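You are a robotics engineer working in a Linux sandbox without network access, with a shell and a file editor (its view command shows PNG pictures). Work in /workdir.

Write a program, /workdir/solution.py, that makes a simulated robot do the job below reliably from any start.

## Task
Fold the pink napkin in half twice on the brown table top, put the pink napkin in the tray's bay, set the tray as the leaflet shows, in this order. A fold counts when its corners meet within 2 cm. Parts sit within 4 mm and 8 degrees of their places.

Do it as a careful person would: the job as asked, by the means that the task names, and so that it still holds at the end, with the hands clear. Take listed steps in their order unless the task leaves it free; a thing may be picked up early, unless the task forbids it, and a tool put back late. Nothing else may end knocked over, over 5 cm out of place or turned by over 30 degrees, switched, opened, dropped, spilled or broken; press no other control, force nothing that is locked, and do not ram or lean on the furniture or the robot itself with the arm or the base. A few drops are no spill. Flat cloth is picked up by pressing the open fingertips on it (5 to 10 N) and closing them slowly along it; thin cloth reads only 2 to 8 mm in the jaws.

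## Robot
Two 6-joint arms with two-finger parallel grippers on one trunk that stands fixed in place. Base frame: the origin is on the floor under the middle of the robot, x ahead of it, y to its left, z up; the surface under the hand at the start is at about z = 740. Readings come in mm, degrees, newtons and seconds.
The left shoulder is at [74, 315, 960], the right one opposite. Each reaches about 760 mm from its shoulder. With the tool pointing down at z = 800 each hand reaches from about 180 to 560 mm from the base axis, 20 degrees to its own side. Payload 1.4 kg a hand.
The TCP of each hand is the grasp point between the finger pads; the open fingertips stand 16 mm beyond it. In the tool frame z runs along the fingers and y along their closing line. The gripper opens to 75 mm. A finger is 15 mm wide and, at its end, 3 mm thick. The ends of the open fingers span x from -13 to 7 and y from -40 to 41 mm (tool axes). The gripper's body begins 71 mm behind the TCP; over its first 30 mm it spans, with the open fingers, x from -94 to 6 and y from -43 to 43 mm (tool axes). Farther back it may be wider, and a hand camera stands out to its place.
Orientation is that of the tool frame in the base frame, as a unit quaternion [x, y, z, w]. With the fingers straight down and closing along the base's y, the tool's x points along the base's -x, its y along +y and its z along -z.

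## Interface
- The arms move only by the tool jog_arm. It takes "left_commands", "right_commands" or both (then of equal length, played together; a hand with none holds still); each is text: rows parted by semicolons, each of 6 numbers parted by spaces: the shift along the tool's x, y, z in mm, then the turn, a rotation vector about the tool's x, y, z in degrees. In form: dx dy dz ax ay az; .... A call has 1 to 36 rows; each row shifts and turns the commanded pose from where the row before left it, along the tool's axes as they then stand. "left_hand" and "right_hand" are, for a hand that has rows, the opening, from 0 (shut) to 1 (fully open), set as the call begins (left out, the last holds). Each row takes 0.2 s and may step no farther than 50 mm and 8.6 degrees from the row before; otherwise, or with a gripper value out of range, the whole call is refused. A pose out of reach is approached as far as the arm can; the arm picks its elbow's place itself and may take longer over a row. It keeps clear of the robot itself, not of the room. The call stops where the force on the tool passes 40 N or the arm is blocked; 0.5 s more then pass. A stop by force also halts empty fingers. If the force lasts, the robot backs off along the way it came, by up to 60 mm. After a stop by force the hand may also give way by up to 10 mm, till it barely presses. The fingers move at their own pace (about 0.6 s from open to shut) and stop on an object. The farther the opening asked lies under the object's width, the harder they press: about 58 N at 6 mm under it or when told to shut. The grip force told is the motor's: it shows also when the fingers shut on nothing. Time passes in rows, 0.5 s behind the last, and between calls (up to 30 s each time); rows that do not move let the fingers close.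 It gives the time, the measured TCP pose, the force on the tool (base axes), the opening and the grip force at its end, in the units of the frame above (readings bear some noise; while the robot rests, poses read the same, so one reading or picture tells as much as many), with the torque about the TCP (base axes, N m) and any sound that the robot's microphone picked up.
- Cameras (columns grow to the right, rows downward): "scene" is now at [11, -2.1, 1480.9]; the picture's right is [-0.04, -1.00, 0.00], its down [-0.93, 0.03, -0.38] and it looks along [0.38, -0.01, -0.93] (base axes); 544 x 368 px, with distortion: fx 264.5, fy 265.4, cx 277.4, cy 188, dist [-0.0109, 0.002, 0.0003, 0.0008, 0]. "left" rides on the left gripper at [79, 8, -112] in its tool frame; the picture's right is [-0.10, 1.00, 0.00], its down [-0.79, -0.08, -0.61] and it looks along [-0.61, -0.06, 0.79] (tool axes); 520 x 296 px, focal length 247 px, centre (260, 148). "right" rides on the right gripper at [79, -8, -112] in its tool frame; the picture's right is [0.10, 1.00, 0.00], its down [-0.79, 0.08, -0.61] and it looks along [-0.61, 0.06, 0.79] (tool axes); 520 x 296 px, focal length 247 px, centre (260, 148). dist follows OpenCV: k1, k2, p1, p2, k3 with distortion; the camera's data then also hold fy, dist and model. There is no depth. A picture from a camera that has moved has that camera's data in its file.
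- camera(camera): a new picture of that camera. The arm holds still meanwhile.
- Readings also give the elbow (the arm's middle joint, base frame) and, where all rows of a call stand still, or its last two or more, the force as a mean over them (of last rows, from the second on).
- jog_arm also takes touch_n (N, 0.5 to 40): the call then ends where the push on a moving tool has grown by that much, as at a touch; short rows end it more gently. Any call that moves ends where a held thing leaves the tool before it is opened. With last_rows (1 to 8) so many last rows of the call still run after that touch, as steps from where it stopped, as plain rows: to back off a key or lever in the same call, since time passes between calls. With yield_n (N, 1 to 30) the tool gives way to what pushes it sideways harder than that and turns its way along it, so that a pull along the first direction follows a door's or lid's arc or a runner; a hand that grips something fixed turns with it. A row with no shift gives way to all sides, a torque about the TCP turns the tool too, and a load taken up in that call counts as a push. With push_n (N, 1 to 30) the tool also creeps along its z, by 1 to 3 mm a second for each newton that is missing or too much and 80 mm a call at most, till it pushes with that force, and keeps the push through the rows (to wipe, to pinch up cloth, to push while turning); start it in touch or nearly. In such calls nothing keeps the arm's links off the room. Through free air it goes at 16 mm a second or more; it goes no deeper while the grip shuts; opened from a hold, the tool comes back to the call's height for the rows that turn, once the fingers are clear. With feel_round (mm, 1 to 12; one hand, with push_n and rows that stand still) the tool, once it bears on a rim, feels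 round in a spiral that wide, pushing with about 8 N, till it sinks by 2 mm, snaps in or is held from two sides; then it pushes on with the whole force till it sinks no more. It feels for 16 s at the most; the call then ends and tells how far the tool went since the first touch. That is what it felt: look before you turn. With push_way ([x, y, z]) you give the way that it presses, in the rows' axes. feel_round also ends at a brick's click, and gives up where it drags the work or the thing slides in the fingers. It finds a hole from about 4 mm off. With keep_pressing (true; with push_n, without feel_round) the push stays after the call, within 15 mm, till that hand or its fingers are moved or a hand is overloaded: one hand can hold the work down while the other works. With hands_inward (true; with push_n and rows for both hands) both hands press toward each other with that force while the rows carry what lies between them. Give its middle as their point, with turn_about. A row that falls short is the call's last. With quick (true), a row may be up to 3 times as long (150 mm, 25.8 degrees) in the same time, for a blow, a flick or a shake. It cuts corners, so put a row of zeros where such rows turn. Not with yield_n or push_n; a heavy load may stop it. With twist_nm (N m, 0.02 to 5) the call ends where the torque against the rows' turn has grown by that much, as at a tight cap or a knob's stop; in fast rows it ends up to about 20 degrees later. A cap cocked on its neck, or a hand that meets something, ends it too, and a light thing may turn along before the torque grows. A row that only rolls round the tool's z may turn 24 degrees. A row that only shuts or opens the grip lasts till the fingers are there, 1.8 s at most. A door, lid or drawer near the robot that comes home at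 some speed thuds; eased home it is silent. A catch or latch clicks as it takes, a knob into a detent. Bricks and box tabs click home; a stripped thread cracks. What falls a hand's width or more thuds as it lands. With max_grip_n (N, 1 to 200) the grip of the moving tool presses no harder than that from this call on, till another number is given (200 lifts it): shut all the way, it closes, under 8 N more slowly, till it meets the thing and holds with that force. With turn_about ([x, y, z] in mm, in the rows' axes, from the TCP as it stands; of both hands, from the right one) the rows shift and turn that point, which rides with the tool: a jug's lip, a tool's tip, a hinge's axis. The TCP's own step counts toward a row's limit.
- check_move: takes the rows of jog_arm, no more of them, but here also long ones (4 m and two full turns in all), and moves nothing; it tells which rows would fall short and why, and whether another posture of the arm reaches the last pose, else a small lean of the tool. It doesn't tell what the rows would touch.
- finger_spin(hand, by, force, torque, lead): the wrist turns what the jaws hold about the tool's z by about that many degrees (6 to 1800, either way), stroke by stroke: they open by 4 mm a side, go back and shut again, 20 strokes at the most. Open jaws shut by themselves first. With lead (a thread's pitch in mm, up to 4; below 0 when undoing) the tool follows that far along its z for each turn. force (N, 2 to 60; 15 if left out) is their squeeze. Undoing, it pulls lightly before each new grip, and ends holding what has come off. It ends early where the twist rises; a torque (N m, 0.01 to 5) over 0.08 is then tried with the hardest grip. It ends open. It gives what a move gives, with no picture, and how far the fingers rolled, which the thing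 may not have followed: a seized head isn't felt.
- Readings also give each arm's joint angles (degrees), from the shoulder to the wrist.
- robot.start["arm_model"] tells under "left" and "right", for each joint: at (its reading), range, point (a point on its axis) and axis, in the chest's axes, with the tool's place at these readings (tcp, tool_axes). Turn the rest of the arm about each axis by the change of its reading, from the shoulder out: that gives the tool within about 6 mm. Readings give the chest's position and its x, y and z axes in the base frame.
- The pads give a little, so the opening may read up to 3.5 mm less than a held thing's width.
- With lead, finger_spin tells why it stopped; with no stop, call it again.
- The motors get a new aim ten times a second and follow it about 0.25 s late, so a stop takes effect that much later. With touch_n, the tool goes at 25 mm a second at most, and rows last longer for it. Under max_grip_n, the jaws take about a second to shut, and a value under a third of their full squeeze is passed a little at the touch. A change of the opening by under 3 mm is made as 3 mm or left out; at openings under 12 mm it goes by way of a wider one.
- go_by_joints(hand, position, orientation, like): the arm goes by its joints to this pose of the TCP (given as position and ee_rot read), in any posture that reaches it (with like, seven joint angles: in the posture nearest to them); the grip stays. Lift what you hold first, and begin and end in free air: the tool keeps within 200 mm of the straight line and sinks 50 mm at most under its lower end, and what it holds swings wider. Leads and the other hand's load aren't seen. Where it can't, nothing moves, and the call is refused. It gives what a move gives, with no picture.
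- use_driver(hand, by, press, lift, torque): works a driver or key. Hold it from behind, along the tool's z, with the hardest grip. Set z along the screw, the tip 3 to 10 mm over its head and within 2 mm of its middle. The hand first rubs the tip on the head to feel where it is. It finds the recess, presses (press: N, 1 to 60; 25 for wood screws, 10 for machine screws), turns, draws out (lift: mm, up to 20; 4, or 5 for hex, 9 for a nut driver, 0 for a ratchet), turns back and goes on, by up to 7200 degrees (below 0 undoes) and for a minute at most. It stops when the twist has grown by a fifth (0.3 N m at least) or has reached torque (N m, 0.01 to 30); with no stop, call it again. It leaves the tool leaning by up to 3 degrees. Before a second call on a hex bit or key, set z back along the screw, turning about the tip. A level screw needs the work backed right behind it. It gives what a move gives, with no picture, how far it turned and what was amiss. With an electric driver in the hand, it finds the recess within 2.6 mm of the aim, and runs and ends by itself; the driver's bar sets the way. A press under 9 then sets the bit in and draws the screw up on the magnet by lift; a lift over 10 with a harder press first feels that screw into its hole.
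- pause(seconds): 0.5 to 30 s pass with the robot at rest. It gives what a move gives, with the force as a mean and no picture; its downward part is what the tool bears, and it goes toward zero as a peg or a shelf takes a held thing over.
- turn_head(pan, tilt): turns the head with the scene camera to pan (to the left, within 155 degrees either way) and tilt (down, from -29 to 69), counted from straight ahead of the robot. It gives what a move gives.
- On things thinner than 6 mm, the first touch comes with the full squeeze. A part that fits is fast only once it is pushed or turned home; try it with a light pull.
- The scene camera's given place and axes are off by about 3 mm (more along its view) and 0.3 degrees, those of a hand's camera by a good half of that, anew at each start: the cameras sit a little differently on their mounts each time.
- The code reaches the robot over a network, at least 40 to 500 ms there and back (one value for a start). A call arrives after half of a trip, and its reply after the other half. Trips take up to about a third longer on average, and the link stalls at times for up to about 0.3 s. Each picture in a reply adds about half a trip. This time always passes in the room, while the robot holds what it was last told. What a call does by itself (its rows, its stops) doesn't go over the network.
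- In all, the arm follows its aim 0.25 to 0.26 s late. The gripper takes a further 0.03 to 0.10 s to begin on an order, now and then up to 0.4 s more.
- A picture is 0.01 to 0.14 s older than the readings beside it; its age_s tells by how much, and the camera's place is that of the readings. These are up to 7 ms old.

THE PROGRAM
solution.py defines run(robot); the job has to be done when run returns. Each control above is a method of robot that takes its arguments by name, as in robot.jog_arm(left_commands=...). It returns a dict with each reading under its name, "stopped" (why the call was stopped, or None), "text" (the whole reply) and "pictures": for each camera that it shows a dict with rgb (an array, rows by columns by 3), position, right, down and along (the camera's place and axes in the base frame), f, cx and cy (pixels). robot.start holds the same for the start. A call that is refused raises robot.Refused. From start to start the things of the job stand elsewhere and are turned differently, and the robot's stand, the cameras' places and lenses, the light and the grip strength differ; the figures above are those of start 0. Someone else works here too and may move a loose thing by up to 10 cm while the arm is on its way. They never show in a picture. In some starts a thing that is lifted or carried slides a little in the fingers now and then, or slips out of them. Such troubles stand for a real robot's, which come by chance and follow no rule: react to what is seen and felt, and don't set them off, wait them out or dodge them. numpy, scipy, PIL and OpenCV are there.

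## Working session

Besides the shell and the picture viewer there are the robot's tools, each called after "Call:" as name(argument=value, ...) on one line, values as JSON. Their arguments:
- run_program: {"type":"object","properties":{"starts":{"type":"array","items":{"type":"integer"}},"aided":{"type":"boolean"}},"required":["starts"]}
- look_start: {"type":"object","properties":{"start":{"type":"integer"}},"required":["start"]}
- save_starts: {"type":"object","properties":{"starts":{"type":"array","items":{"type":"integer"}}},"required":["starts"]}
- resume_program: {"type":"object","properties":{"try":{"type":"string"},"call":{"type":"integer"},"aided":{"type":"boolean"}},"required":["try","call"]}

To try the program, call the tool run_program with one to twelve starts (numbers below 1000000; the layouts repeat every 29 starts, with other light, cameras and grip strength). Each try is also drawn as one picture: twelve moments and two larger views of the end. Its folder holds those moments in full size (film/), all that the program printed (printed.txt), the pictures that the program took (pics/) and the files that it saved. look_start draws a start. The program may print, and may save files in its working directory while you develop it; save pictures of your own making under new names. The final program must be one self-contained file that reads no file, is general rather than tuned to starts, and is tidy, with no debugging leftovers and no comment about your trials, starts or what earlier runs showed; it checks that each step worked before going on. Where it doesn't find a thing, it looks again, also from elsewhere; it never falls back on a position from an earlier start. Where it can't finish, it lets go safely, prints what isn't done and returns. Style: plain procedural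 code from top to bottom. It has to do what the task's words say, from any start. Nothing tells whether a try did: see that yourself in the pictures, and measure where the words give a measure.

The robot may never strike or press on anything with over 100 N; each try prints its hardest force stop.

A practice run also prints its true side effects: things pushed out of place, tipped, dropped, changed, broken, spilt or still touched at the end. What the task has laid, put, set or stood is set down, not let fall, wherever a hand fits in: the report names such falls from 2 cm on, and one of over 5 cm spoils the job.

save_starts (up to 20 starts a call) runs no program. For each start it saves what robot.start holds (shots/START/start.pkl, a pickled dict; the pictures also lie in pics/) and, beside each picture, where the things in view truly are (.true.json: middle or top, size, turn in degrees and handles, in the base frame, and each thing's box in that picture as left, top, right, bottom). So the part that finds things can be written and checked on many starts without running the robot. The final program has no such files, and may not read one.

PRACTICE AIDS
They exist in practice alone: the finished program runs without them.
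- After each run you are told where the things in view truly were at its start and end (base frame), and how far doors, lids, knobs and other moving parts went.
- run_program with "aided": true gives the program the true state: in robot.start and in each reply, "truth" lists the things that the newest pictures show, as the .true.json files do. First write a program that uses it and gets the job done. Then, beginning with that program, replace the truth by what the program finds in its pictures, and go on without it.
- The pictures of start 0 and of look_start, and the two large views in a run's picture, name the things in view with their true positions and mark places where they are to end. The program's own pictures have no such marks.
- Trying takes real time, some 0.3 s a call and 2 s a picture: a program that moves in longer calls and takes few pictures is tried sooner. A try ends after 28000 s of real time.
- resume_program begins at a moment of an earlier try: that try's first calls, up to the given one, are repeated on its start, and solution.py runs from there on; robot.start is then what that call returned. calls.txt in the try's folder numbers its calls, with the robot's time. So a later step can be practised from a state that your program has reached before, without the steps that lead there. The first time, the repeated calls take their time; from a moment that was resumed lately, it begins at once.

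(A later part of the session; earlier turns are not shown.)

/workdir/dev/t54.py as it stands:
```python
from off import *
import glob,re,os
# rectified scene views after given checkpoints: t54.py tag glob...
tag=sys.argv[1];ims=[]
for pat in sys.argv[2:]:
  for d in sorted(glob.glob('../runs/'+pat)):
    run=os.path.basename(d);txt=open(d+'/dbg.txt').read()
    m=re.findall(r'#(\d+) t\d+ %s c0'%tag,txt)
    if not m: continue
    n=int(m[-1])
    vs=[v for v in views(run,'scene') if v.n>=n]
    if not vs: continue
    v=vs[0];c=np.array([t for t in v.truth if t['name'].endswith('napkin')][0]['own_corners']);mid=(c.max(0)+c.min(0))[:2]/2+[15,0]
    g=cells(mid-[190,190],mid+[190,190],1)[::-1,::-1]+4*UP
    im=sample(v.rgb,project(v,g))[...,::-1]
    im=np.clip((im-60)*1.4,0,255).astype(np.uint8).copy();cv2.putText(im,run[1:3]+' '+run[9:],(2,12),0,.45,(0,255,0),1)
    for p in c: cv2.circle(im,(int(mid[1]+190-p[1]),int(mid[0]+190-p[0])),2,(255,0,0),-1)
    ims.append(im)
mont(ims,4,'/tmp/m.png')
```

Call:
run_program(starts=[203,204,206,210,212,213,215,217,218,224,225,226], aided=true)

```text
start 203: the program ran to its end; ended at 1197 s after 460 calls; force stops 0; side effects: none; picture: runs/074_start203/film.png
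truly, at the start (base frame, mm): pink napkin middle [425.0, 104.0, 740.0], its own corners [[260.0, 274.0, 741.0], [258.0, -50.0, 741.0], [581.0, -59.0, 742.0], [584.0, 265.0, 741.0]], 100% lying open; brown table top top [590.0, 100.0, 740.0], turned -90.0 degrees; tray's bay top [365.0, -225.0, 748.0], turned -90.0 degrees; toasting flute middle [416.0, 327.0, 799.0], turned -170.0 degrees; copper bottle sleeve middle [311.0, 423.0, 762.0], turned -159.0 degrees; slim vase middle [288.0, 340.0, 782.0], turned -84.0 degrees; toasting flute middle [604.0, 490.0, 799.0], turned 100.0 degrees; small sparkling wine bottle middle [603.0, 378.0, 832.0], turned 172.0 degrees; silk rose middle [280.0, 249.0, 750.0], turned 36.0 degrees; rose block middle [410.0, 485.0, 761.0], turned -90.0 degrees; oak toast tray middle [400.0, -225.0, 754.0], turned -90.0 degrees
truly, at the end (base frame, mm): pink napkin middle [443.0, 108.0, 745.0], its own corners [[513.0, 184.0, 741.0], [517.0, 191.0, 741.0], [517.0, 188.0, 742.0], [516.0, 175.0, 741.0]], 27% lying open; brown table top top [590.0, 100.0, 740.0], turned -90.0 degrees; tray's bay top [365.0, -225.0, 748.0], turned -90.0 degrees; toasting flute middle [503.0, 567.0, 799.0], turned -160.0 degrees; copper bottle sleeve middle [311.0, 423.0, 762.0], turned -159.0 degrees; slim vase middle [288.0, 340.0, 782.0], turned -84.0 degrees; toasting flute middle [604.0, 490.0, 799.0], turned 100.0 degrees; small sparkling wine bottle middle [603.0, 378.0, 832.0], turned 172.0 degrees; silk rose middle [489.0, 395.0, 749.0], turned -177.0 degrees; rose block middle [410.0, 485.0, 761.0], turned -90.0 degrees; oak toast tray middle [400.0, -225.0, 754.0], turned -90.0 degrees
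A mishap: the right hand finds no way.
A mishap: the right hand finds no way.
A mishap: the right hand finds no way.
A mishap: the right hand finds no way.
A mishap: the right hand finds no way.
A mishap: the right hand finds no way.
A mishap: the right hand finds no way.
A mishap: the right hand finds no way.
Stopped, because the right hand finds no way. Not done: put it in the bay, set the sleeve, set the bottle, set the vase, set the rose, set the flute, set the flute.

start 204: the program ran to its end; ended at 693 s after 310 calls; force stops 0; side effects: none; picture: runs/074_start204/film.png
truly, at the start (base frame, mm): pink napkin middle [391.0, -7.0, 740.0], its own corners [[236.0, 171.0, 741.0], [216.0, -152.0, 741.0], [538.0, -177.0, 742.0], [556.0, 145.0, 746.0]], 100% lying open; brown table top top [540.0, 0.0, 740.0], turned -90.0 degrees; tray's bay top [315.0, -325.0, 748.0], turned -90.0 degrees; toasting flute middle [230.0, 414.0, 799.0], turned 43.0 degrees; copper bottle sleeve middle [201.0, 209.0, 762.0], turned -179.0 degrees; slim vase middle [594.0, 345.0, 782.0], turned -37.0 degrees; toasting flute middle [472.0, 445.0, 799.0], turned 22.0 degrees; small sparkling wine bottle middle [278.0, 215.0, 832.0], turned -94.0 degrees; silk rose middle [205.0, 303.0, 749.0], turned 112.0 degrees; rose block middle [360.0, 385.0, 761.0], turned -90.0 degrees; leaflet middle [654.0, 77.0, 873.0], turned -88.0 degrees; oak toast tray middle [350.0, -325.0, 754.0], turned -90.0 degrees
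truly, at the end (base frame, mm): pink napkin middle [317.0, -336.0, 751.0], its own corners [[393.0, -243.0, 749.0], [372.0, -247.0, 751.0], [379.0, -260.0, 753.0], [366.0, -267.0, 750.0]], 27% lying open; brown table top top [540.0, 0.0, 740.0], turned -90.0 degrees; tray's bay top [315.0, -325.0, 748.0], turned -90.0 degrees; toasting flute middle [230.0, 414.0, 799.0], turned 43.0 degrees; copper bottle sleeve middle [307.0, 506.0, 762.0], turned -150.0 degrees; slim vase middle [594.0, 345.0, 782.0], turned -37.0 degrees; toasting flute middle [472.0, 445.0, 799.0], turned 22.0 degrees; small sparkling wine bottle middle [448.0, 310.0, 832.0], turned -74.0 degrees; silk rose middle [205.0, 303.0, 749.0], turned 112.0 degrees; rose block middle [360.0, 385.0, 761.0], turned -90.0 degrees; oak toast tray middle [350.0, -325.0, 754.0], turned -90.0 degrees

start 206: the program ran to its end; ended at 462 s after 234 calls; force stops 0; side effects: none; picture: runs/074_start206/film.png
truly, at the start (base frame, mm): pink napkin middle [375.0, 54.0, 740.0], its own corners [[210.0, 224.0, 741.0], [208.0, -100.0, 741.0], [531.0, -109.0, 742.0], [534.0, 215.0, 741.0]], 100% lying open; brown table top top [540.0, 50.0, 740.0], turned -90.0 degrees; tray's bay top [315.0, -275.0, 748.0], turned -90.0 degrees; toasting flute middle [235.0, 391.0, 799.0], turned 139.0 degrees; copper bottle sleeve middle [239.0, 268.0, 762.0], turned 101.0 degrees; slim vase middle [344.0, 343.0, 782.0], turned -167.0 degrees; toasting flute middle [444.0, 355.0, 799.0], turned -42.0 degrees; small sparkling wine bottle middle [562.0, 297.0, 832.0], turned -130.0 degrees; silk rose middle [412.0, 253.0, 749.0], turned 100.0 degrees; oak toast tray middle [350.0, -275.0, 754.0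], turned -90.0 degrees; rose block middle [360.0, 435.0, 761.0], turned -90.0 degrees; leaflet middle [696.0, 17.0, 873.0], turned -99.0 degrees
truly, at the end (base frame, mm): pink napkin middle [318.0, -290.0, 754.0], its own corners [[376.0, -200.0, 749.0], [383.0, -203.0, 750.0], [384.0, -208.0, 751.0], [376.0, -207.0, 749.0]], 24% lying open; brown table top top [540.0, 50.0, 740.0], turned -90.0 degrees; tray's bay top [315.0, -275.0, 748.0], turned -90.0 degrees; toasting flute middle [235.0, 391.0, 799.0], turned 139.0 degrees; copper bottle sleeve middle [290.0, 540.0, 762.0], turned 121.0 degrees; slim vase middle [344.0, 343.0, 782.0], turned -167.0 degrees; toasting flute middle [444.0, 355.0, 799.0], turned -42.0 degrees; small sparkling wine bottle middle [560.0, 362.0, 832.0], turned -120.0 degrees; silk rose middle [491.0, 445.0, 749.0], turned 118.0 degrees; rose block middle [360.0, 435.0, 761.0], turned -90.0 degrees; oak toast tray middle [350.0, -275.0, 754.0], turned -90.0 degrees

start 210: the program ran to its end; ended at 923 s after 412 calls; force stops 4, the hardest at 40 N; side effects: none; picture: runs/074_start210/film.png
truly, at the start (base frame, mm): pink napkin middle [506.0, 103.0, 740.0], its own corners [[336.0, 267.0, 741.0], [344.0, -56.0, 741.0], [666.0, -54.0, 743.0], [660.0, 268.0, 741.0]], 100% lying open; brown table top top [640.0, 100.0, 740.0], turned -90.0 degrees; tray's bay top [415.0, -225.0, 748.0], turned -90.0 degrees; toasting flute middle [369.0, 297.0, 799.0], turned -90.0 degrees; copper bottle sleeve middle [347.0, 378.0, 762.0], turned 32.0 degrees; slim vase middle [565.0, 308.0, 782.0], turned -173.0 degrees; toasting flute middle [349.0, 572.0, 799.0], turned -71.0 degrees; small sparkling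 wine bottle middle [493.0, 328.0, 832.0], turned 60.0 degrees; silk rose middle [616.0, 484.0, 749.0], turned -143.0 degrees; rose block middle [460.0, 485.0, 761.0], turned -90.0 degrees; oak toast tray middle [450.0, -225.0, 754.0], turned -90.0 degrees
truly, at the end (base frame, mm): pink napkin middle [401.0, -221.0, 757.0], its own corners [[365.0, -128.0, 752.0], [361.0, -168.0, 755.0], [513.0, -177.0, 763.0], [504.0, -167.0, 757.0]], 26% lying open; brown table top top [640.0, 100.0, 740.0], turned -90.0 degrees; tray's bay top [415.0, -225.0, 748.0], turned -90.0 degrees; toasting flute middle [573.0, 419.0, 799.0], turned -49.0 degrees; copper bottle sleeve middle [347.0, 378.0, 762.0], turned 32.0 degrees; slim vase middle [556.0, 630.0, 782.0], turned -134.0 degrees; toasting flute middle [349.0, 572.0, 799.0], turned -71.0 degrees; small sparkling wine bottle middle [351.0, 477.0, 832.0], turned 90.0 degrees; silk rose middle [616.0, 484.0, 749.0], turned -143.0 degrees; rose block middle [460.0, 485.0, 761.0], turned -90.0 degrees
A mishap: stopped in row 3 (left hand): the held thing left the tool; the commanded pose is now the measured one.
A mishap: the fingers have missed the napkin.

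start 212: the program ran to its end; ended at 618 s after 279 calls; force stops 0; side effects: none; picture: runs/074_start212/film.png
truly, at the start (base frame, mm): pink napkin middle [475.0, -96.0, 740.0], its own corners [[310.0, 74.0, 741.0], [308.0, -250.0, 741.0], [631.0, -259.0, 742.0], [634.0, 65.0, 741.0]], 100% lying open; brown table top top [640.0, -100.0, 740.0], turned -90.0 degrees; tray's bay top [415.0, -425.0, 748.0], turned -90.0 degrees; toasting flute middle [535.0, 146.0, 799.0], turned -105.0 degrees; copper bottle sleeve middle [346.0, 203.0, 762.0], turned 100.0 degrees; slim vase middle [652.0, 219.0, 782.0], turned -82.0 degrees; toasting flute middle [363.0, 344.0, 799.0], turned -76.0 degrees; small sparkling wine bottle middle [621.0, 155.0, 832.0], turned 81.0 degrees; silk rose middle [398.0, 57.0, 750.0], turned -168.0 degrees; rose block middle [460.0, 285.0, 761.0], turned -90.0 degrees; oak toast tray middle [450.0, -425.0, 754.0], turned -90.0 degrees
truly, at the end (base frame, mm): pink napkin middle [466.0, -96.0, 741.0], its own corners [[541.0, 66.0, 741.0], [530.0, -252.0, 742.0], [314.0, -252.0, 741.0], [327.0, 71.0, 741.0]], 87% lying open; brown table top top [640.0, -100.0, 740.0], turned -90.0 degrees; tray's bay top [415.0, -425.0, 748.0], turned -90.0 degrees; toasting flute middle [535.0, 146.0, 799.0], turned -105.0 degrees; copper bottle sleeve middle [346.0, 203.0, 762.0], turned 100.0 degrees; slim vase middle [652.0, 219.0, 782.0], turned -82.0 degrees; toasting flute middle [363.0, 344.0, 799.0], turned -76.0 degrees; small sparkling wine bottle middle [621.0, 155.0, 832.0], turned 81.0 degrees; silk rose middle [572.0, 328.0, 749.0], turned -93.0 degrees; oak toast tray middle [450.0, -425.0, 754.0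], turned -90.0 degrees; rose block middle [460.0, 285.0, 761.0], turned -90.0 degrees
A mishap: the rose is not where it was.
A mishap: the left hand finds no way.
A mishap: the left hand finds no way.
A mishap: the left hand finds no way.
A mishap: the left hand finds no way.
A mishap: the left hand finds no way.
A mishap: the left hand finds no way.
A mishap: the left hand finds no way.
A mishap: the left hand finds no way.
Stopped, because the left hand finds no way. Not done: fold it, fold it again, put it in the bay, set the sleeve, set the bottle, set the vase, set the rose, set the flute, set the flute.

start 213: the program ran to its end; ended at 592 s after 239 calls; force stops 0; side effects: none; picture: runs/074_start213/film.png
truly, at the start (base frame, mm): pink napkin middle [475.0, -96.0, 740.0], its own corners [[310.0, 74.0, 741.0], [308.0, -250.0, 741.0], [631.0, -259.0, 742.0], [634.0, 65.0, 741.0]], 100% lying open; brown table top top [640.0, -100.0, 740.0], turned -90.0 degrees; tray's bay top [415.0, -425.0, 748.0], turned -90.0 degrees; toasting flute middle [511.0, 198.0, 799.0], turned -103.0 degrees; copper bottle sleeve middle [699.0, 171.0, 762.0], turned -114.0 degrees; slim vase middle [486.0, 107.0, 782.0], turned 174.0 degrees; toasting flute middle [684.0, 60.0, 799.0], turned -78.0 degrees; small sparkling wine bottle middle [356.0, 279.0, 832.0], turned 28.0 degrees; silk rose middle [343.0, 94.0, 750.0], turned -152.0 degrees; rose block middle [460.0, 285.0, 761.0], turned -90.0 degrees; oak toast tray middle [450.0, -425.0, 754.0], turned -90.0 degrees
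truly, at the end (base frame, mm): pink napkin middle [418.0, -420.0, 753.0], its own corners [[493.0, -340.0, 750.0], [496.0, -346.0, 750.0], [500.0, -362.0, 752.0], [495.0, -342.0, 749.0]], 26% lying open; brown table top top [640.0, -100.0, 740.0], turned -90.0 degrees; tray's bay top [415.0, -425.0, 748.0], turned -90.0 degrees; toasting flute middle [511.0, 198.0, 799.0], turned -103.0 degrees; copper bottle sleeve middle [699.0, 171.0, 762.0], turned -114.0 degrees; slim vase middle [414.0, 179.0, 782.0], turned -172.0 degrees; toasting flute middle [579.0, 352.0, 799.0], turned -98.0 degrees; small sparkling wine bottle middle [356.0, 279.0, 832.0], turned 28.0 degrees; silk rose middle [369.0, 390.0, 749.0], turned -57.0 degrees; oak toast tray middle [450.0, -425.0, 754.0], turned -90.0 degrees; rose block middle [460.0, 285.0, 761.0], turned -90.0 degrees

start 215: the program ran to its end; ended at 397 s after 157 calls; force stops 0; side effects: none; picture: runs/074_start215/film.png
truly, at the start (base frame, mm): pink napkin middle [531.0, -64.0, 740.0], its own corners [[364.0, 103.0, 741.0], [367.0, -220.0, 741.0], [689.0, -223.0, 743.0], [687.0, 99.0, 741.0]], 100% lying open; brown table top top [690.0, -50.0, 740.0], turned -90.0 degrees; tray's bay top [465.0, -375.0, 748.0], turned -90.0 degrees; toasting flute middle [369.0, 345.0, 799.0], turned 78.0 degrees; copper bottle sleeve middle [755.0, 194.0, 762.0], turned 29.0 degrees; slim vase middle [529.0, 406.0, 782.0], turned 112.0 degrees; toasting flute middle [392.0, 172.0, 799.0], turned 145.0 degrees; small sparkling wine bottle middle [502.0, 239.0, 832.0], turned -180.0 degrees; silk rose middle [614.0, 271.0, 749.0], turned 32.0 degrees; rose block middle [510.0, 335.0, 761.0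], turned -90.0 degrees; oak toast tray middle [500.0, -375.0, 754.0], turned -90.0 degrees
truly, at the end (base frame, mm): pink napkin middle [463.0, -371.0, 753.0], its own corners [[535.0, -287.0, 749.0], [531.0, -289.0, 751.0], [548.0, -322.0, 752.0], [535.0, -289.0, 749.0]], 27% lying open; brown table top top [690.0, -50.0, 740.0], turned -90.0 degrees; tray's bay top [465.0, -375.0, 748.0], turned -90.0 degrees; toasting flute middle [369.0, 345.0, 799.0], turned 78.0 degrees; copper bottle sleeve middle [755.0, 194.0, 762.0], turned 29.0 degrees; slim vase middle [529.0, 406.0, 782.0], turned 112.0 degrees; toasting flute middle [392.0, 172.0, 799.0], turned 145.0 degrees; small sparkling wine bottle middle [502.0, 239.0, 832.0], turned -180.0 degrees; silk rose middle [614.0, 271.0, 749.0], turned 32.0 degrees; rose block middle [510.0, 335.0, 761.0], turned -90.0 degrees; oak toast tray middle [500.0, -375.0, 754.0], turned -90.0 degrees

start 217: the program ran to its end; ended at 780 s after 335 calls; force stops 0; side effects: none; picture: runs/074_start217/film.png
truly, at the start (base frame, mm): pink napkin middle [525.0, -96.0, 740.0], its own corners [[360.0, 74.0, 741.0], [358.0, -250.0, 741.0], [681.0, -259.0, 742.0], [684.0, 65.0, 741.0]], 100% lying open; brown table top top [690.0, -100.0, 740.0], turned -90.0 degrees; tray's bay top [465.0, -425.0, 748.0], turned -90.0 degrees; toasting flute middle [362.0, 231.0, 799.0], turned 100.0 degrees; copper bottle sleeve middle [398.0, 328.0, 762.0], turned -61.0 degrees; slim vase middle [658.0, 325.0, 782.0], turned 38.0 degrees; toasting flute middle [516.0, 144.0, 799.0], turned 151.0 degrees; small sparkling wine bottle middle [661.0, 153.0, 832.0], turned 83.0 degrees; silk rose middle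 [381.0, 156.0, 749.0], turned 83.0 degrees; oak toast tray middle [500.0, -425.0, 754.0], turned -90.0 degrees; rose block middle [510.0, 285.0, 761.0], turned -90.0 degrees
truly, at the end (base frame, mm): pink napkin middle [459.0, -422.0, 753.0], its own corners [[392.0, -348.0, 757.0], [542.0, -367.0, 749.0], [541.0, -361.0, 750.0], [538.0, -340.0, 749.0]], 26% lying open; brown table top top [690.0, -100.0, 740.0], turned -90.0 degrees; tray's bay top [465.0, -425.0, 748.0], turned -90.0 degrees; toasting flute middle [362.0, 231.0, 799.0], turned 100.0 degrees; copper bottle sleeve middle [398.0, 328.0, 762.0], turned -61.0 degrees; slim vase middle [658.0, 325.0, 782.0], turned 38.0 degrees; toasting flute middle [584.0, 392.0, 799.0], turned 161.0 degrees; small sparkling wine bottle middle [476.0, 426.0, 832.0], turned 113.0 degrees; silk rose middle [604.0, 228.0, 749.0], turned 93.0 degrees; oak toast tray middle [500.0, -425.0, 754.0], turned -90.0 degrees; rose block middle [510.0, 285.0, 761.0], turned -90.0 degrees

start 218: the program ran to its end; ended at 440 s after 195 calls; force stops 0; side effects: none; picture: runs/074_start218/film.png
truly, at the start (base frame, mm): pink napkin middle [361.0, 5.0, 740.0], its own corners [[197.0, 175.0, 741.0], [194.0, -148.0, 741.0], [516.0, -157.0, 743.0], [520.0, 165.0, 741.0]], 100% lying open; brown table top top [540.0, 0.0, 740.0], turned -90.0 degrees; tray's bay top [315.0, -325.0, 748.0], turned -90.0 degrees; toasting flute middle [244.0, 355.0, 799.0], turned 104.0 degrees; copper bottle sleeve middle [554.0, 282.0, 762.0], turned -42.0 degrees; slim vase middle [324.0, 476.0, 782.0], turned 150.0 degrees; toasting flute middle [456.0, 219.0, 799.0], turned 84.0 degrees; small sparkling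 wine bottle middle [300.0, 249.0, 832.0], turned -19.0 degrees; silk rose middle [528.0, 417.0, 749.0], turned 31.0 degrees; oak toast tray middle [350.0, -325.0, 754.0], turned -90.0 degrees; rose block middle [360.0, 385.0, 761.0], turned -90.0 degrees
truly, at the end (base frame, mm): pink napkin middle [320.0, -332.0, 753.0], its own corners [[388.0, -241.0, 750.0], [404.0, -269.0, 749.0], [402.0, -277.0, 750.0], [387.0, -243.0, 749.0]], 27% lying open; brown table top top [540.0, 0.0, 740.0], turned -90.0 degrees; tray's bay top [315.0, -325.0, 748.0], turned -90.0 degrees; toasting flute middle [244.0, 355.0, 799.0], turned 104.0 degrees; copper bottle sleeve middle [554.0, 282.0, 762.0], turned -42.0 degrees; slim vase middle [324.0, 476.0, 782.0], turned 150.0 degrees; toasting flute middle [456.0, 219.0, 799.0], turned 84.0 degrees; small sparkling wine bottle middle [445.0, 318.0, 832.0], turned -9.0 degrees; silk rose middle [528.0, 417.0, 749.0], turned 31.0 degrees; rose block middle [360.0, 385.0, 761.0], turned -90.0 degrees; oak toast tray middle [350.0, -325.0, 754.0], turned -90.0 degrees

start 224: the program ran to its end; ended at 1291 s after 480 calls; force stops 0; side effects: none; picture: runs/074_start224/film.png
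truly, at the start (base frame, mm): pink napkin middle [533.0, -9.0, 740.0], its own corners [[370.0, 162.0, 741.0], [365.0, -162.0, 741.0], [687.0, -172.0, 743.0], [693.0, 150.0, 741.0]], 100% lying open; brown table top top [690.0, 0.0, 740.0], turned -90.0 degrees; tray's bay top [465.0, -325.0, 748.0], turned -90.0 degrees; toasting flute middle [594.0, 264.0, 799.0], turned -78.0 degrees; copper bottle sleeve middle [510.0, 268.0, 762.0], turned -69.0 degrees; slim vase middle [505.0, 510.0, 782.0], turned -66.0 degrees; toasting flute middle [742.0, 350.0, 799.0], turned -63.0 degrees; small sparkling wine bottle middle [432.0, 391.0, 832.0], turned 82.0 degrees; silk rose middle [397.0, 270.0, 749.0], turned -180.0 degrees; rose block middle [510.0, 385.0, 761.0], turned -90.0 degrees; oak toast tray middle [500.0, -325.0, 754.0], turned -90.0 degrees
truly, at the end (base frame, mm): pink napkin middle [440.0, -323.0, 754.0], its own corners [[380.0, -232.0, 756.0], [381.0, -339.0, 750.0], [525.0, -248.0, 759.0], [527.0, -251.0, 761.0]], 27% lying open; brown table top top [690.0, 0.0, 740.0], turned -90.0 degrees; tray's bay top [465.0, -325.0, 748.0], turned -90.0 degrees; toasting flute middle [594.0, 264.0, 799.0], turned -78.0 degrees; copper bottle sleeve middle [510.0, 268.0, 762.0], turned -69.0 degrees; slim vase middle [505.0, 510.0, 782.0], turned -66.0 degrees; toasting flute middle [742.0, 350.0, 799.0], turned -63.0 degrees; small sparkling wine bottle middle [434.0, 508.0, 766.0], turned -2.0 degrees; silk rose middle [397.0, 270.0, 749.0], turned -180.0 degrees; rose block middle [510.0, 385.0, 761.0], turned -90.0 degrees; oak toast tray middle [500.0, -325.0, 754.0], turned -90.0 degrees
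A mishap: stopped in row 10 (left hand): the arm was blocked; the commanded pose is now the measured one.
A mishap: stopped in row 10 (left hand): the arm was blocked; the commanded pose is now the measured one.
A mishap: stopped in row 10 (left hand): the arm was blocked; the commanded pose is now the measured one.
A mishap: stopped in row 10 (left hand): the arm was blocked; the commanded pose is now the measured one.

start 225: the program ran to its end; ended at 522 s after 247 calls; force stops 0; side effects: none; picture: runs/074_start225/film.png
truly, at the start (base frame, mm): pink napkin middle [525.0, 104.0, 740.0], its own corners [[360.0, 274.0, 741.0], [358.0, -50.0, 741.0], [681.0, -59.0, 742.0], [684.0, 265.0, 741.0]], 100% lying open; brown table top top [690.0, 100.0, 740.0], turned -90.0 degrees; tray's bay top [465.0, -225.0, 748.0], turned -90.0 degrees; toasting flute middle [565.0, 314.0, 799.0], turned -140.0 degrees; copper bottle sleeve middle [394.0, 404.0, 762.0], turned -71.0 degrees; slim vase middle [417.0, 502.0, 782.0], turned 147.0 degrees; toasting flute middle [630.0, 575.0, 799.0], turned 121.0 degrees; small sparkling wine bottle middle [733.0, 363.0, 832.0], turned 40.0 degrees; silk rose middle [448.0, 301.0, 750.0], turned 40.0 degrees; rose block middle [510.0, 485.0, 761.0], turned -90.0 degrees; oak toast tray middle [500.0, -225.0, 754.0], turned -90.0 degrees
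truly, at the end (base frame, mm): pink napkin middle [456.0, -231.0, 753.0], its own corners [[514.0, -138.0, 750.0], [516.0, -144.0, 750.0], [526.0, -156.0, 751.0], [514.0, -141.0, 749.0]], 26% lying open; brown table top top [690.0, 100.0, 740.0], turned -90.0 degrees; tray's bay top [465.0, -225.0, 748.0], turned -90.0 degrees; toasting flute middle [591.0, 384.0, 799.0], turned -130.0 degrees; copper bottle sleeve middle [394.0, 404.0, 762.0], turned -71.0 degrees; slim vase middle [417.0, 502.0, 782.0], turned 147.0 degrees; toasting flute middle [630.0, 575.0, 799.0], turned 121.0 degrees; small sparkling wine bottle middle [683.0, 448.0, 832.0], turned 30.0 degrees; silk rose middle [390.0, 600.0, 749.0], turned 93.0 degrees; rose block middle [510.0, 485.0, 761.0], turned -90.0 degrees
A mishap: the right hand finds no way.

start 226: the program ran to its end; ended at 589 s after 268 calls; force stops 0; side effects: none; picture: runs/074_start226/film.png
truly, at the start (base frame, mm): pink napkin middle [425.0, -96.0, 740.0], its own corners [[260.0, 74.0, 741.0], [258.0, -250.0, 741.0], [581.0, -259.0, 742.0], [584.0, 65.0, 741.0]], 100% lying open; brown table top top [590.0, -100.0, 740.0], turned -90.0 degrees; tray's bay top [365.0, -425.0, 748.0], turned -90.0 degrees; toasting flute middle [540.0, 262.0, 799.0], turned 11.0 degrees; copper bottle sleeve middle [321.0, 348.0, 762.0], turned -155.0 degrees; slim vase middle [250.0, 104.0, 782.0], turned -166.0 degrees; toasting flute middle [319.0, 106.0, 799.0], turned 24.0 degrees; small sparkling wine bottle middle [296.0, 235.0, 832.0], turned 138.0 degrees; silk rose middle [501.0, 148.0, 749.0], turned 45.0 degrees; rose block middle [410.0, 285.0, 761.0], turned -90.0 degrees; oak toast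 tray middle [400.0, -425.0, 754.0], turned -90.0 degrees
truly, at the end (base frame, mm): pink napkin middle [370.0, -411.0, 753.0], its own corners [[449.0, -338.0, 749.0], [451.0, -343.0, 750.0], [457.0, -353.0, 751.0], [450.0, -346.0, 749.0]], 27% lying open; brown table top top [590.0, -100.0, 740.0], turned -90.0 degrees; tray's bay top [365.0, -425.0, 748.0], turned -90.0 degrees; toasting flute middle [540.0, 262.0, 799.0], turned 11.0 degrees; copper bottle sleeve middle [321.0, 348.0, 762.0], turned -155.0 degrees; slim vase middle [426.0, 420.0, 782.0], turned 3.0 degrees; toasting flute middle [521.0, 373.0, 799.0], turned -17.0 degrees; small sparkling wine bottle middle [296.0, 235.0, 832.0], turned 138.0 degrees; silk rose middle [471.0, 193.0, 749.0], turned 58.0 degrees; oak toast tray middle [400.0, -425.0, 754.0], turned -90.0 degrees; rose block middle [410.0, 285.0, 761.0], turned -90.0 degrees
A mishap: the fingers have missed the vase.
```

```bash
cd /workdir/runs; for d in 074*; do echo "== $d"; grep -E "smooth|NAP[1-4]|BITE|MISHAP|there|SHORT|STOPPED" $d/dbg.txt | sed 's/^#\([0-9]*\) t[0-9]* /\1 /' | cut -c1-130 | awk '!(/MISHAP/ && ++n>3) && !(/BITE/ && ++m>1)'; sed -n '/CHECKPOINT 3/,$p' $d/dbg.txt | grep -m1 pinched | cut -c1-130; done
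```

```text
== 074_start203
104 smooth [257.7 263.5] -3.4
150 smooth [239.7 247.3] -8.3
195 NAP1 c0 [510 283 741] c3 [-186    6    0] c1 [   3 -319    0] c2-c1 [-200    5    0] top 15.0 [16.3, 15.8]
251 NAP2 c0 [527 313 748] c3 [ 2 -8  1] c1 [  -3 -317    0] c2-c1 [-2 -8 -3] top 15.0 [15.8, 16.1]
291 NAP3 c0 [513 184 741] x [0 4 4 3] y [ 0  7  4 -9] z [0 0 1 0] MAX 16.0 top 37.0 [13.9, 24.0]
291 BITE (20, 56)
293 MISHAP the right hand finds no way
297 MISHAP the right hand finds no way
347 MISHAP the right hand finds no way
== 074_start204
127 smooth [253.5 267.9] -1.1
177 smooth [  0. 261.] -0.1
218 NAP1 c0 [502 144 741] c3 [-169   -7    0] c1 [   1 -317    1] c2-c1 [-206   10   -1] top 21.0 [16.0, 16.0]
250 NAP2 c0 [491 188 741] c3 [-28 -27   2] c1 [  17 -318    0] c2-c1 [-14 -11   1] top 24.0 [16.0, 16.0]
292 NAP3 c0 [505 103 741] x [  0 -19 -25 -29] y [  0   8   4 -25] z [0 0 1 1] MAX 38.3 top 23.0 [14.0, 24.2]
292 BITE (14, 44)
304 there c0 [ 393 -244  749] x [  0 -21 -13 -27] y [  0  -4 -17 -23] z [0 2 4 1] MAX 35.5 top 50.0 [14.0, 2.3]
309 NAP4 c0 [ 393 -243  749] x [  0 -21 -14 -27] y [  0  -4 -17 -24] z [0 2 4 1] MAX 36.1 top 32.0 [14.0, 44.1]
#302 t675 pinched c0 [495 100 741] x [  0 -20 -25 -27] y [  0  -3 -10 -26] z [0 3 6 1] MAX 37.5 top 38.0 [14.0, 2.3]
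== 074_start206
151 smooth [275.6 270.2] -0.1
151 NAP1 c0 [522 231 741] c3 [-218   -3    0] c1 [  -5 -319    1] c2-c1 [-216   -7   -1] top 16.0 [16.2, 16.2]
177 NAP2 c0 [528 254 742] c3 [-2 -4 -1] c1 [   3 -317    1] c2-c1 [-1 -9  0] top 15.0 [16.2, 16.2]
216 NAP3 c0 [511 130 741] x [ 0  5  5 -1] y [ 0  0 -3 -7] z [0 1 3 0] MAX 9.3 top 26.0 [13.9, 24.1]
216 BITE (20, 56)
228 there c0 [ 376 -201  750] x [ 0  7  7 -1] y [ 0 -3 -9 -7] z [ 0  0  1 -1] MAX 11.4 top 50.0 [13.9, 3.0]
233 NAP4 c0 [ 376 -200  749] x [0 7 8 0] y [ 0 -3 -8 -7] z [0 1 2 0] MAX 11.5 top 45.0 [13.9, 56.4]
#226 t444 pinched c0 [490 125 741] x [0 5 0 2] y [  0  -1 -10 -10] z [0 0 2 0] MAX 10.5 top 40.0 [13.9, 3.0]
== 074_start210
128 smooth [257.  267.2] -1.5
179 smooth [251.7 268.5] -5.5
221 NAP1 c0 [513 270 741] c3 [-148  -22    0] c1 [  10 -317    0] c2-c1 [-210   12    0] top 16.0 [15.9, 16.2]
267 STOPPED stopped in row 3 (left hand): the held thing left the tool; the commanded pose is now the measured one {}
267 MISHAP stopped in row 3 (left hand): the held thing left the tool; the commanded pose is now the measured one
316 NAP2 c0 [375 289 742] c3 [140 -10  17] c1 [  21 -311    0] c2-c1 [124  -4   1] top 24.0 [15.6, 15.9]
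325 STOPPED stopped in row 2 (left hand): the force on the tool passed its limit at 40 N (the readings are from after the stop); t
327 STOPPED stopped in row 2 (left hand): the force on the tool passed its limit at 40 N (the readings are from after the stop); t
340 MISHAP the fingers have missed the napkin
363 STOPPED stopped in row 2 (left hand): the force on the tool passed its limit at 40 N (the readings are from after the stop); t
365 STOPPED stopped in row 2 (left hand): the force on the tool passed its limit at 40 N (the readings are from after the stop); t
391 NAP3 c0 [358 159 742] c3 [138 -12  12] c1 [  3 -39   7] c2-c1 [135  28  23] top 49.0 [13.8, 23.7]
391 BITE (14, 44)
406 there c0 [ 365 -128  752] c3 [139 -40   6] c1 [ -4 -41   3] c2-c1 [152  -8   8] top 54.0 [13.8, 1.8]
411 NAP4 c0 [ 365 -128  752] c3 [139 -39   5] c1 [ -4 -40   3] c2-c1 [152  -9   8] top 53.0 [13.8, 44.1]
#404 t904 pinched c0 [361 151 742] c3 [152 -13   0] c1 [  5 -37   7] c2-c1 [142  25   8] top 50.0 [13.8, 1.8]
== 074_start212
51 MISHAP the rose is not where it was
126 smooth [268.  268.7] -1.7
126 NAP1 c0 [541  66 741] c3 [-214    5    0] c1 [ -11 -318    1] c2-c1 [-216    0   -1] top 17.0 [15.8, 16.2]
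129 MISHAP the left hand finds no way
134 MISHAP the left hand finds no way
== 074_start213
151 smooth [272.4 271.2] -0.8
151 NAP1 c0 [524  69 742] c3 [-217    1   -1] c1 [  -8 -318    0] c2-c1 [-217   -5   -1] top 17.0 [16.2, 16.2]
176 NAP2 c0 [522  99 742] c3 [ 2 -7 -1] c1 [   0 -317    0] c2-c1 [ -1 -12   0] top 15.0 [16.2, 16.2]
217 NAP3 c0 [516  50 741] x [0 1 7 2] y [ 0 -2 -7 -7] z [0 1 1 0] MAX 9.9 top 38.0 [13.8, 24.0]
217 BITE (14, 44)
233 there c0 [ 493 -341  750] x [0 3 6 2] y [  0  -6 -22  -1] z [ 0  0  2 -1] MAX 22.9 top 51.0 [13.8, 2.2]
238 NAP4 c0 [ 493 -340  750] x [0 3 7 2] y [  0  -6 -22  -2] z [ 0  0  2 -1] MAX 23.2 top 51.0 [13.8, 43.7]
#231 t569 pinched c0 [516  49 741] x [0 1 3 1] y [  0  -5 -18  -8] z [0 1 2 0] MAX 18.4 top 41.0 [13.8, 2.2]
== 074_start215
74 smooth [278.5 273.6] -0.1
74 NAP1 c0 [563  99 741] c3 [-217    0    0] c1 [  -5 -317    1] c2-c1 [-217   -6   -1] top 16.0 [16.1, 16.3]
100 NAP2 c0 [526 125 743] c3 [ 2 -5 -2] c1 [   3 -317   -1] c2-c1 [ -3 -11   0] top 14.0 [15.8, 16.3]
139 NAP3 c0 [526  87 743] x [ 0 -8 -3  1] y [ 0 -2  0 -6] z [ 0  0  1 -2] MAX 10.0 top 27.0 [13.9, 24.0]
139 BITE (20, 56)
151 there c0 [ 535 -287  749] x [ 0 -4 13  0] y [  0  -2 -38  -3] z [0 2 4 0] MAX 40.4 top 47.0 [13.9, 2.4]
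156 NAP4 c0 [ 535 -287  749] x [ 0 -4 13  0] y [  0  -2 -35  -2] z [0 2 3 0] MAX 37.5 top 36.0 [13.9, 55.7]
#149 t375 pinched c0 [524  77 743] x [ 0 -4  2  2] y [  0 -16 -19  -6] z [ 0  0  6 -2] MAX 20.0 top 40.0 [13.9, 2.4]
== 074_start217
71 smooth [246.6 274.2] 4.7
119 smooth [243.  262.9] 1.2
165 NAP1 c0 [521 112 742] c3 [-163    9   -1] c1 [  42 -308    0] c2-c1 [-220   -3   -1] top 16.0 [16.4, 16.4]
277 NAP2 c0 [378 140 752] c3 [147  -1 -11] c1 [ 139 -281  -10] c2-c1 [ -5 -35   0] top 20.0 [16.4, 16.1]
316 NAP3 c0 [371  78 752] c3 [144  -4 -11] c1 [145 -13  -2] c2-c1 [-3 12  4] top 29.0 [13.8, 23.9]
316 BITE (14, 44)
329 there c0 [ 393 -348  758] c3 [145   8  -9] c1 [148 -21  -8] c2-c1 [-1  5  0] top 43.0 [13.8, 2.3]
334 NAP4 c0 [ 392 -348  757] c3 [146   8  -8] c1 [150 -19  -8] c2-c1 [-1  6  1] top 31.0 [13.8, 43.7]
#327 t760 pinched c0 [371  72 752] c3 [145  -3 -11] c1 [146 -18 -10] c2-c1 [-1  5  2] top 48.0 [13.8, 2.3]
== 074_start218
108 smooth [275.9 276.9] -2.1
108 NAP1 c0 [524 166 741] c3 [-217    3    0] c1 [ -12 -319    1] c2-c1 [-217    0   -1] top 16.0 [16.4, 16.2]
135 NAP2 c0 [531 189 742] c3 [-1 -7 -1] c1 [ -13 -320    1] c2-c1 [-3 -7  0] top 13.0 [16.2, 16.2]
177 NAP3 c0 [501  95 742] x [ 0 15 13 -1] y [  0 -10 -13  -8] z [ 0 -1  0 -1] MAX 18.4 top 23.0 [14.0, 24.0]
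177 BITE (20, 56)
189 there c0 [ 388 -241  750] x [ 0 16 14 -1] y [  0 -28 -38  -2] z [ 0 -1  6 -1] MAX 40.9 top 50.0 [14.0, 3.0]
194 NAP4 c0 [ 388 -241  750] x [ 0 16 14 -1] y [  0 -28 -36  -2] z [ 0 -1  0 -1] MAX 38.6 top 33.0 [14.0, 56.0]
#187 t420 pinched c0 [506  85 742] x [ 0 16 12 -1] y [  0 -20 -28  -9] z [ 0 -1  6 -1] MAX 31.0 top 35.0 [14.0, 3.0]
== 074_start224
75 smooth [244.5 260.9] 4.9
96 STOPPED stopped in row 10 (left hand): the arm was blocked; the commanded pose is now the measured one {}
96 MISHAP stopped in row 10 (left hand): the arm was blocked; the commanded pose is now the measured one
110 smooth [250.5 261.3] 3.5
132 STOPPED stopped in row 10 (left hand): the arm was blocked; the commanded pose is now the measured one {}
132 MISHAP stopped in row 10 (left hand): the arm was blocked; the commanded pose is now the measured one
184 smooth [241.4 264.8] -3.6
225 STOPPED stopped in row 10 (left hand): the arm was blocked; the commanded pose is now the measured one {}
225 MISHAP stopped in row 10 (left hand): the arm was blocked; the commanded pose is now the measured one
226 STOPPED stopped (left hand): the arm was blocked (hand on something outside); the commanded pose is now the measured one {'sec
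263 STOPPED stopped in row 10 (left hand): the arm was blocked; the commanded pose is now the measured one {}
340 smooth [235.4 256.7] 3.1
382 NAP1 c0 [544 171 741] c3 [-162  -16    0] c1 [  23 -315    1] c2-c1 [-205   -4   -1] top 17.0 [15.8, 16.2]
420 NAP2 c0 [373 201 742] c3 [158 -30  10] c1 [  45 -315    1] c2-c1 [105 -20  -1] top 17.0 [15.8, 16.2]
458 NAP3 c0 [363  96 743] c3 [156 -38   8] c1 [  -6 -116   -2] c2-c1 [156 113   0] top 31.0 [13.9, 23.6]
458 BITE (14, 44)
474 there c0 [ 380 -232  756] c3 [147 -19   5] c1 [   1 -107   -4] c2-c1 [144  90   7] top 47.0 [13.9, 2.1]
479 NAP4 c0 [ 380 -232  756] c3 [147 -19   5] c1 [   1 -107   -6] c2-c1 [144  91   9] top 34.0 [13.9, 43.9]
#472 t1271 pinched c0 [372  98 744] c3 [152 -55   7] c1 [ -17 -108   -2] c2-c1 [163  83  -1] top 35.0 [13.9, 2.1]
== 074_start225
160 smooth [273.9 265.9] 5.3
160 NAP1 c0 [563 267 741] c3 [-224  -22    0] c1 [   2 -319    1] c2-c1 [-204  -26   -1] top 16.0 [16.2, 15.9]
185 NAP2 c0 [512 275 742] c3 [-2 -3 -1] c1 [  28 -314    0] c2-c1 [ -3 -11   1] top 14.0 [16.2, 16.2]
225 NAP3 c0 [509 151 742] x [ 0  4  3 -1] y [ 0  0 -5 -5] z [ 0  0  7 -1] MAX 9.1 top 24.0 [13.8, 24.0]
225 BITE (20, 56)
227 MISHAP the right hand finds no way
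241 there c0 [ 514 -139  750] x [ 0  2 12  0] y [  0  -5 -17  -2] z [ 0  1  1 -1] MAX 20.8 top 49.0 [13.8, 2.7]
246 NAP4 c0 [ 514 -138  750] x [ 0  2 12  0] y [  0  -6 -18  -3] z [ 0  0  1 -1] MAX 21.7 top 39.0 [13.8, 55.9]
#239 t503 pinched c0 [511 136 742] x [ 0  0  1 -1] y [  0  -4 -12  -6] z [ 0  1  2 -1] MAX 12.2 top 42.0 [13.8, 2.7]
== 074_start226
52 SHORT ["left hand out of reach, approached as far as the arm can: row 6 (row 6: the arm would meet the robot's body; short by 5
54 SHORT ["left hand out of reach, approached as far as the arm can: row 1 (row 1: the arm would meet the robot's body; short by 6
56 MISHAP the fingers have missed the vase
177 smooth [273.1 278.4] -1.4
177 NAP1 c0 [522  63 742] c3 [-217    3   -1] c1 [  -8 -319    0] c2-c1 [-219   -1   -1] top 15.0 [16.3, 16.3]
203 NAP2 c0 [525  91 741] c3 [ 2 -6  0] c1 [  -2 -318    1] c2-c1 [ -2 -10   0] top 16.0 [16.3, 16.3]
249 NAP3 c0 [517  49 741] x [ 0  8 13  2] y [ 0  0  0 -8] z [0 0 0 0] MAX 13.6 top 25.0 [13.9, 24.0]
249 BITE (14, 44)
262 there c0 [ 449 -338  749] x [0 2 7 1] y [  0  -5 -16  -8] z [0 2 2 0] MAX 17.6 top 43.0 [13.9, 1.8]
267 NAP4 c0 [ 449 -338  749] x [0 2 8 1] y [  0  -5 -15  -8] z [0 1 2 0] MAX 17.1 top 41.0 [13.9, 44.4]
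#260 t569 pinched c0 [518  44 741] x [ 0  9 14  2] y [ 0 -6 -8 -8] z [0 0 0 0] MAX 16.1 top 28.0 [13.9, 1.8]
```

```bash
cd /workdir/runs; for d in 074*; do echo "== $d"; sed -n '/CHECKPOINT 0/,/smooth/p' $d/dbg.txt | grep -E " line | lay |pinched|hang|laid|smooth|SHORT|STOP" | sed 's/^#\([0-9]*\) t[0-9]* /\1 /' | cut -c1-120; done; cd ../dev; sed -e "s/%s c0'%tag/%s '%tag/; s/n=int(m\[-1\])/n=int(m[0])/" t54.py > t54b.py; python3 t54b.py smooth '074*'
```

```text
== 074_start203
80 line [308.7 114.   -0.9] 320.5
80 lay [550.  110.4  -0.9] [0 0] 0 -301.0
94 pinched c0 [279 273 741] c3 [276   0   0] c1 [   3 -319    0] c2-c1 [280  -4   1] top 29.0 [1.8, 1.8]
96 hang c0 [273 269 958] c3 [  13   16 -192] c1 [ -25 -312   12] c2-c1 [  20    6 -227] top 276.0 [1.8, 1.8]
97 laid c0 [525 265 742] c3 [-190   12   -1] c1 [ -10 -313    0] c2-c1 [-201    2   -1] top 29.0 [1.8, 1.8]
104 smooth [257.7 263.5] -3.4
== 074_start204
105 line [277.7   2.5  -4.2] 318.2
105 lay [529.3 -16.    0. ] [0 0] 0 -301.0
117 pinched c0 [255 168 741] c3 [276 -13   0] c1 [  -7 -319    0] c2-c1 [273 -17   1] top 31.0 [2.3, 2.0]
119 hang c0 [253 138 962] c3 [  -2    0 -190] c1 [ -30 -310   10] c2-c1 [  23   17 -223] top 281.0 [2.3, 2.0]
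120 laid c0 [490 145 741] c3 [-187    6    1] c1 [  17 -319    1] c2-c1 [-214    3   -1] top 31.0 [2.3, 2.0]
127 smooth [253.5 267.9] -1.1
== 074_start206
129 line [258.2  61.6  -1.3] 317.5
129 lay [550.3  71.1  -1.3] [0 0] 0 -301.0
141 pinched c0 [245 223 741] c3 [271  -9   0] c1 [ -15 -320    0] c2-c1 [282 -12   1] top 31.0 [2.3, 2.3]
143 hang c0 [275 237 971] c3 [   1  -10 -223] c1 [ -27 -314   -3] c2-c1 [  13   -4 -226] top 276.0 [2.3, 2.3]
144 laid c0 [527 232 741] c3 [-223   -4    0] c1 [  -7 -320    1] c2-c1 [-219   -7   -1] top 29.0 [2.3, 2.3]
151 smooth [275.6 270.2] -0.1
== 074_start210
100 line [391.6 108.8   0.8] 315.9
100 lay [550.  111.1   0.8] [0 0] 0 -301.0
118 pinched c0 [361 267 741] c3 [273   5   0] c1 [  12 -320    0] c2-c1 [273   2   2] top 30.0 [2.4, 2.1]
120 hang c0 [266 265 959] c3 [  15   15 -193] c1 [  -8 -313    9] c2-c1 [  25    7 -224] top 276.0 [2.4, 2.1]
121 laid c0 [513 264 741] c3 [-189   10    0] c1 [  15 -320    1] c2-c1 [-218    7   -1] top 30.0 [2.4, 2.4]
128 smooth [257.  267.2] -1.5
== 074_start212
101 line [355.2 -85.2  -1.8] 315.8
101 lay [549.9 -91.2  -1.8] [-14   0] 0 -301.0
116 pinched c0 [344  76 741] c3 [276 -14   0] c1 [ -14 -322    0] c2-c1 [281 -16   1] top 26.0 [1.8, 2.2]
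118 hang c0 [270  74 971] c3 [  33   -4 -217] c1 [  -8 -313    0] c2-c1 [  15   -7 -223] top 279.0 [1.8, 2.2]
119 laid c0 [539  67 741] c3 [-212    4    0] c1 [  -9 -320    1] c2-c1 [-216    1   -1] top 32.0 [1.8, 2.2]
126 smooth [268.  268.7] -1.7
== 074_start213
128 line [363.3 -90.7  -0.8] 318.1
128 lay [550.  -93.2  -0.8] [0 0] 0 -301.0
141 pinched c0 [338  71 741] c3 [278  -8   0] c1 [  -6 -321    0] c2-c1 [280 -11   1] top 28.0 [2.2, 2.2]
143 hang c0 [265  68 969] c3 [  29   -4 -218] c1 [  -5 -313    1] c2-c1 [  14   -9 -223] top 278.0 [2.2, 2.2]
144 laid c0 [528  70 742] c3 [-221    0   -1] c1 [ -12 -320    0] c2-c1 [-217   -3   -1] top 29.0 [2.2, 2.2]
151 smooth [272.4 271.2] -0.8
== 074_start215
50 line [411.  -59.7  -0. ] 319.6
50 lay [585.  -59.8  -0. ] [-6  0] 0 -301.0
64 pinched c0 [389 102 741] c3 [278  -4   0] c1 [  -5 -321    0] c2-c1 [283  -5   2] top 19.0 [1.9, 2.2]
66 hang c0 [308  96 972] c3 [   8    2 -224] c1 [ -12 -312   -2] c2-c1 [  16   -8 -224] top 278.0 [1.9, 2.2]
67 laid c0 [569 101 741] c3 [-223   -2    0] c1 [ -10 -320    1] c2-c1 [-218   -5   -1] top 30.0 [1.9, 2.4]
74 smooth [278.5 273.6] -0.1
== 074_start217
50 line [414.9 -88.5  -0.5] 318.2
50 lay [593.  -90.1  -0.5] [30  0] 0 -301.0
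61 pinched c0 [389  74 741] c3 [271  -5   0] c1 [  -8 -322    0] c2-c1 [281  -7   1] top 28.0 [8.3, 1.8]
63 hang c0 [281  75 993] c3 [  41    6 -224] c1 [  22 -317  -20] c2-c1 [  19    1 -222] top 282.0 [2.3, 1.8]
64 laid c0 [566  74 748] c3 [-194    6   -7] c1 [  -6 -320   -6] c2-c1 [-211    3   -1] top 34.0 [2.3, 1.8]
71 smooth [246.6 274.2] 4.7
== 074_start218
81 line [248.8  10.8  -1.4] 317.5
81 lay [549.9   3.7  -1.4] [0 0] 0 -301.0
98 pinched c0 [225 176 741] c3 [276 -11   0] c1 [ -10 -322    0] c2-c1 [281 -12   2] top 30.0 [2.2, 2.2]
100 hang c0 [249 171 974] c3 [  -2  -19 -221] c1 [  -2 -315   -3] c2-c1 [  14    5 -223] top 282.0 [2.2, 2.2]
101 laid c0 [529 168 741] c3 [-222    2    0] c1 [ -16 -321    1] c2-c1 [-218    0   -1] top 28.0 [2.2, 2.2]
108 smooth [275.9 276.9] -2.1
== 074_start224
50 line [418.1  -1.7  -1.7] 314.8
50 lay [592.9  -6.8   0. ] [0 0] 0 -301.0
65 pinched c0 [388 159 741] c3 [279  -5   0] c1 [  -5 -321    0] c2-c1 [283  -7   2] top 24.0 [2.2, 1.8]
67 hang c0 [315 149 956] c3 [  24   11 -193] c1 [   2 -312   16] c2-c1 [  18    2 -224] top 279.0 [2.2, 1.8]
68 laid c0 [549 149 741] c3 [-191    0    0] c1 [  16 -318    1] c2-c1 [-206   -5   -1] top 28.0 [2.2, 1.8]
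75 smooth [244.5 260.9] 4.9
== 074_start225
136 line [405.9 105.8  -0.9] 315.5
136 lay [589.  102.9   0. ] [0 0] 0 -301.0
150 pinched c0 [390 274 741] c3 [276 -11   0] c1 [ -15 -322    0] c2-c1 [285 -13   1] top 31.0 [2.4, 1.9]
152 hang c0 [316 267 973] c3 [   9   -7 -223] c1 [ -16 -314   -4] c2-c1 [  14  -12 -221] top 280.0 [2.2, 1.9]
153 laid c0 [562 267 741] c3 [-223  -22    0] c1 [   0 -321    1] c2-c1 [-201  -24   -1] top 30.0 [2.4, 1.9]
160 smooth [273.9 265.9] 5.3
== 074_start226
52 SHORT ["left hand out of reach, approached as far as the arm can: row 6 (row 6: the arm would meet the robot's body; 
54 SHORT ["left hand out of reach, approached as far as the arm can: row 1 (row 1: the arm would meet the robot's body; 
153 line [312.4 -90.7  -1.5] 317.1
153 lay [549.9 -96.9  -1.5] [0 0] 0 -301.0
167 pinched c0 [288  73 741] c3 [277  -7   0] c1 [  -5 -322    0] c2-c1 [281  -9   1] top 28.0 [2.2, 2.2]
169 hang c0 [254  69 972] c3 [   6   -5 -223] c1 [  -2 -315   -2] c2-c1 [  12   -6 -223] top 278.0 [2.2, 2.2]
170 laid c0 [526  65 741] c3 [-221    1    0] c1 [ -10 -321    1] c2-c1 [-221   -1   -1] top 26.0 [2.2, 2.2]
177 smooth [273.1 278.4] -1.4
```

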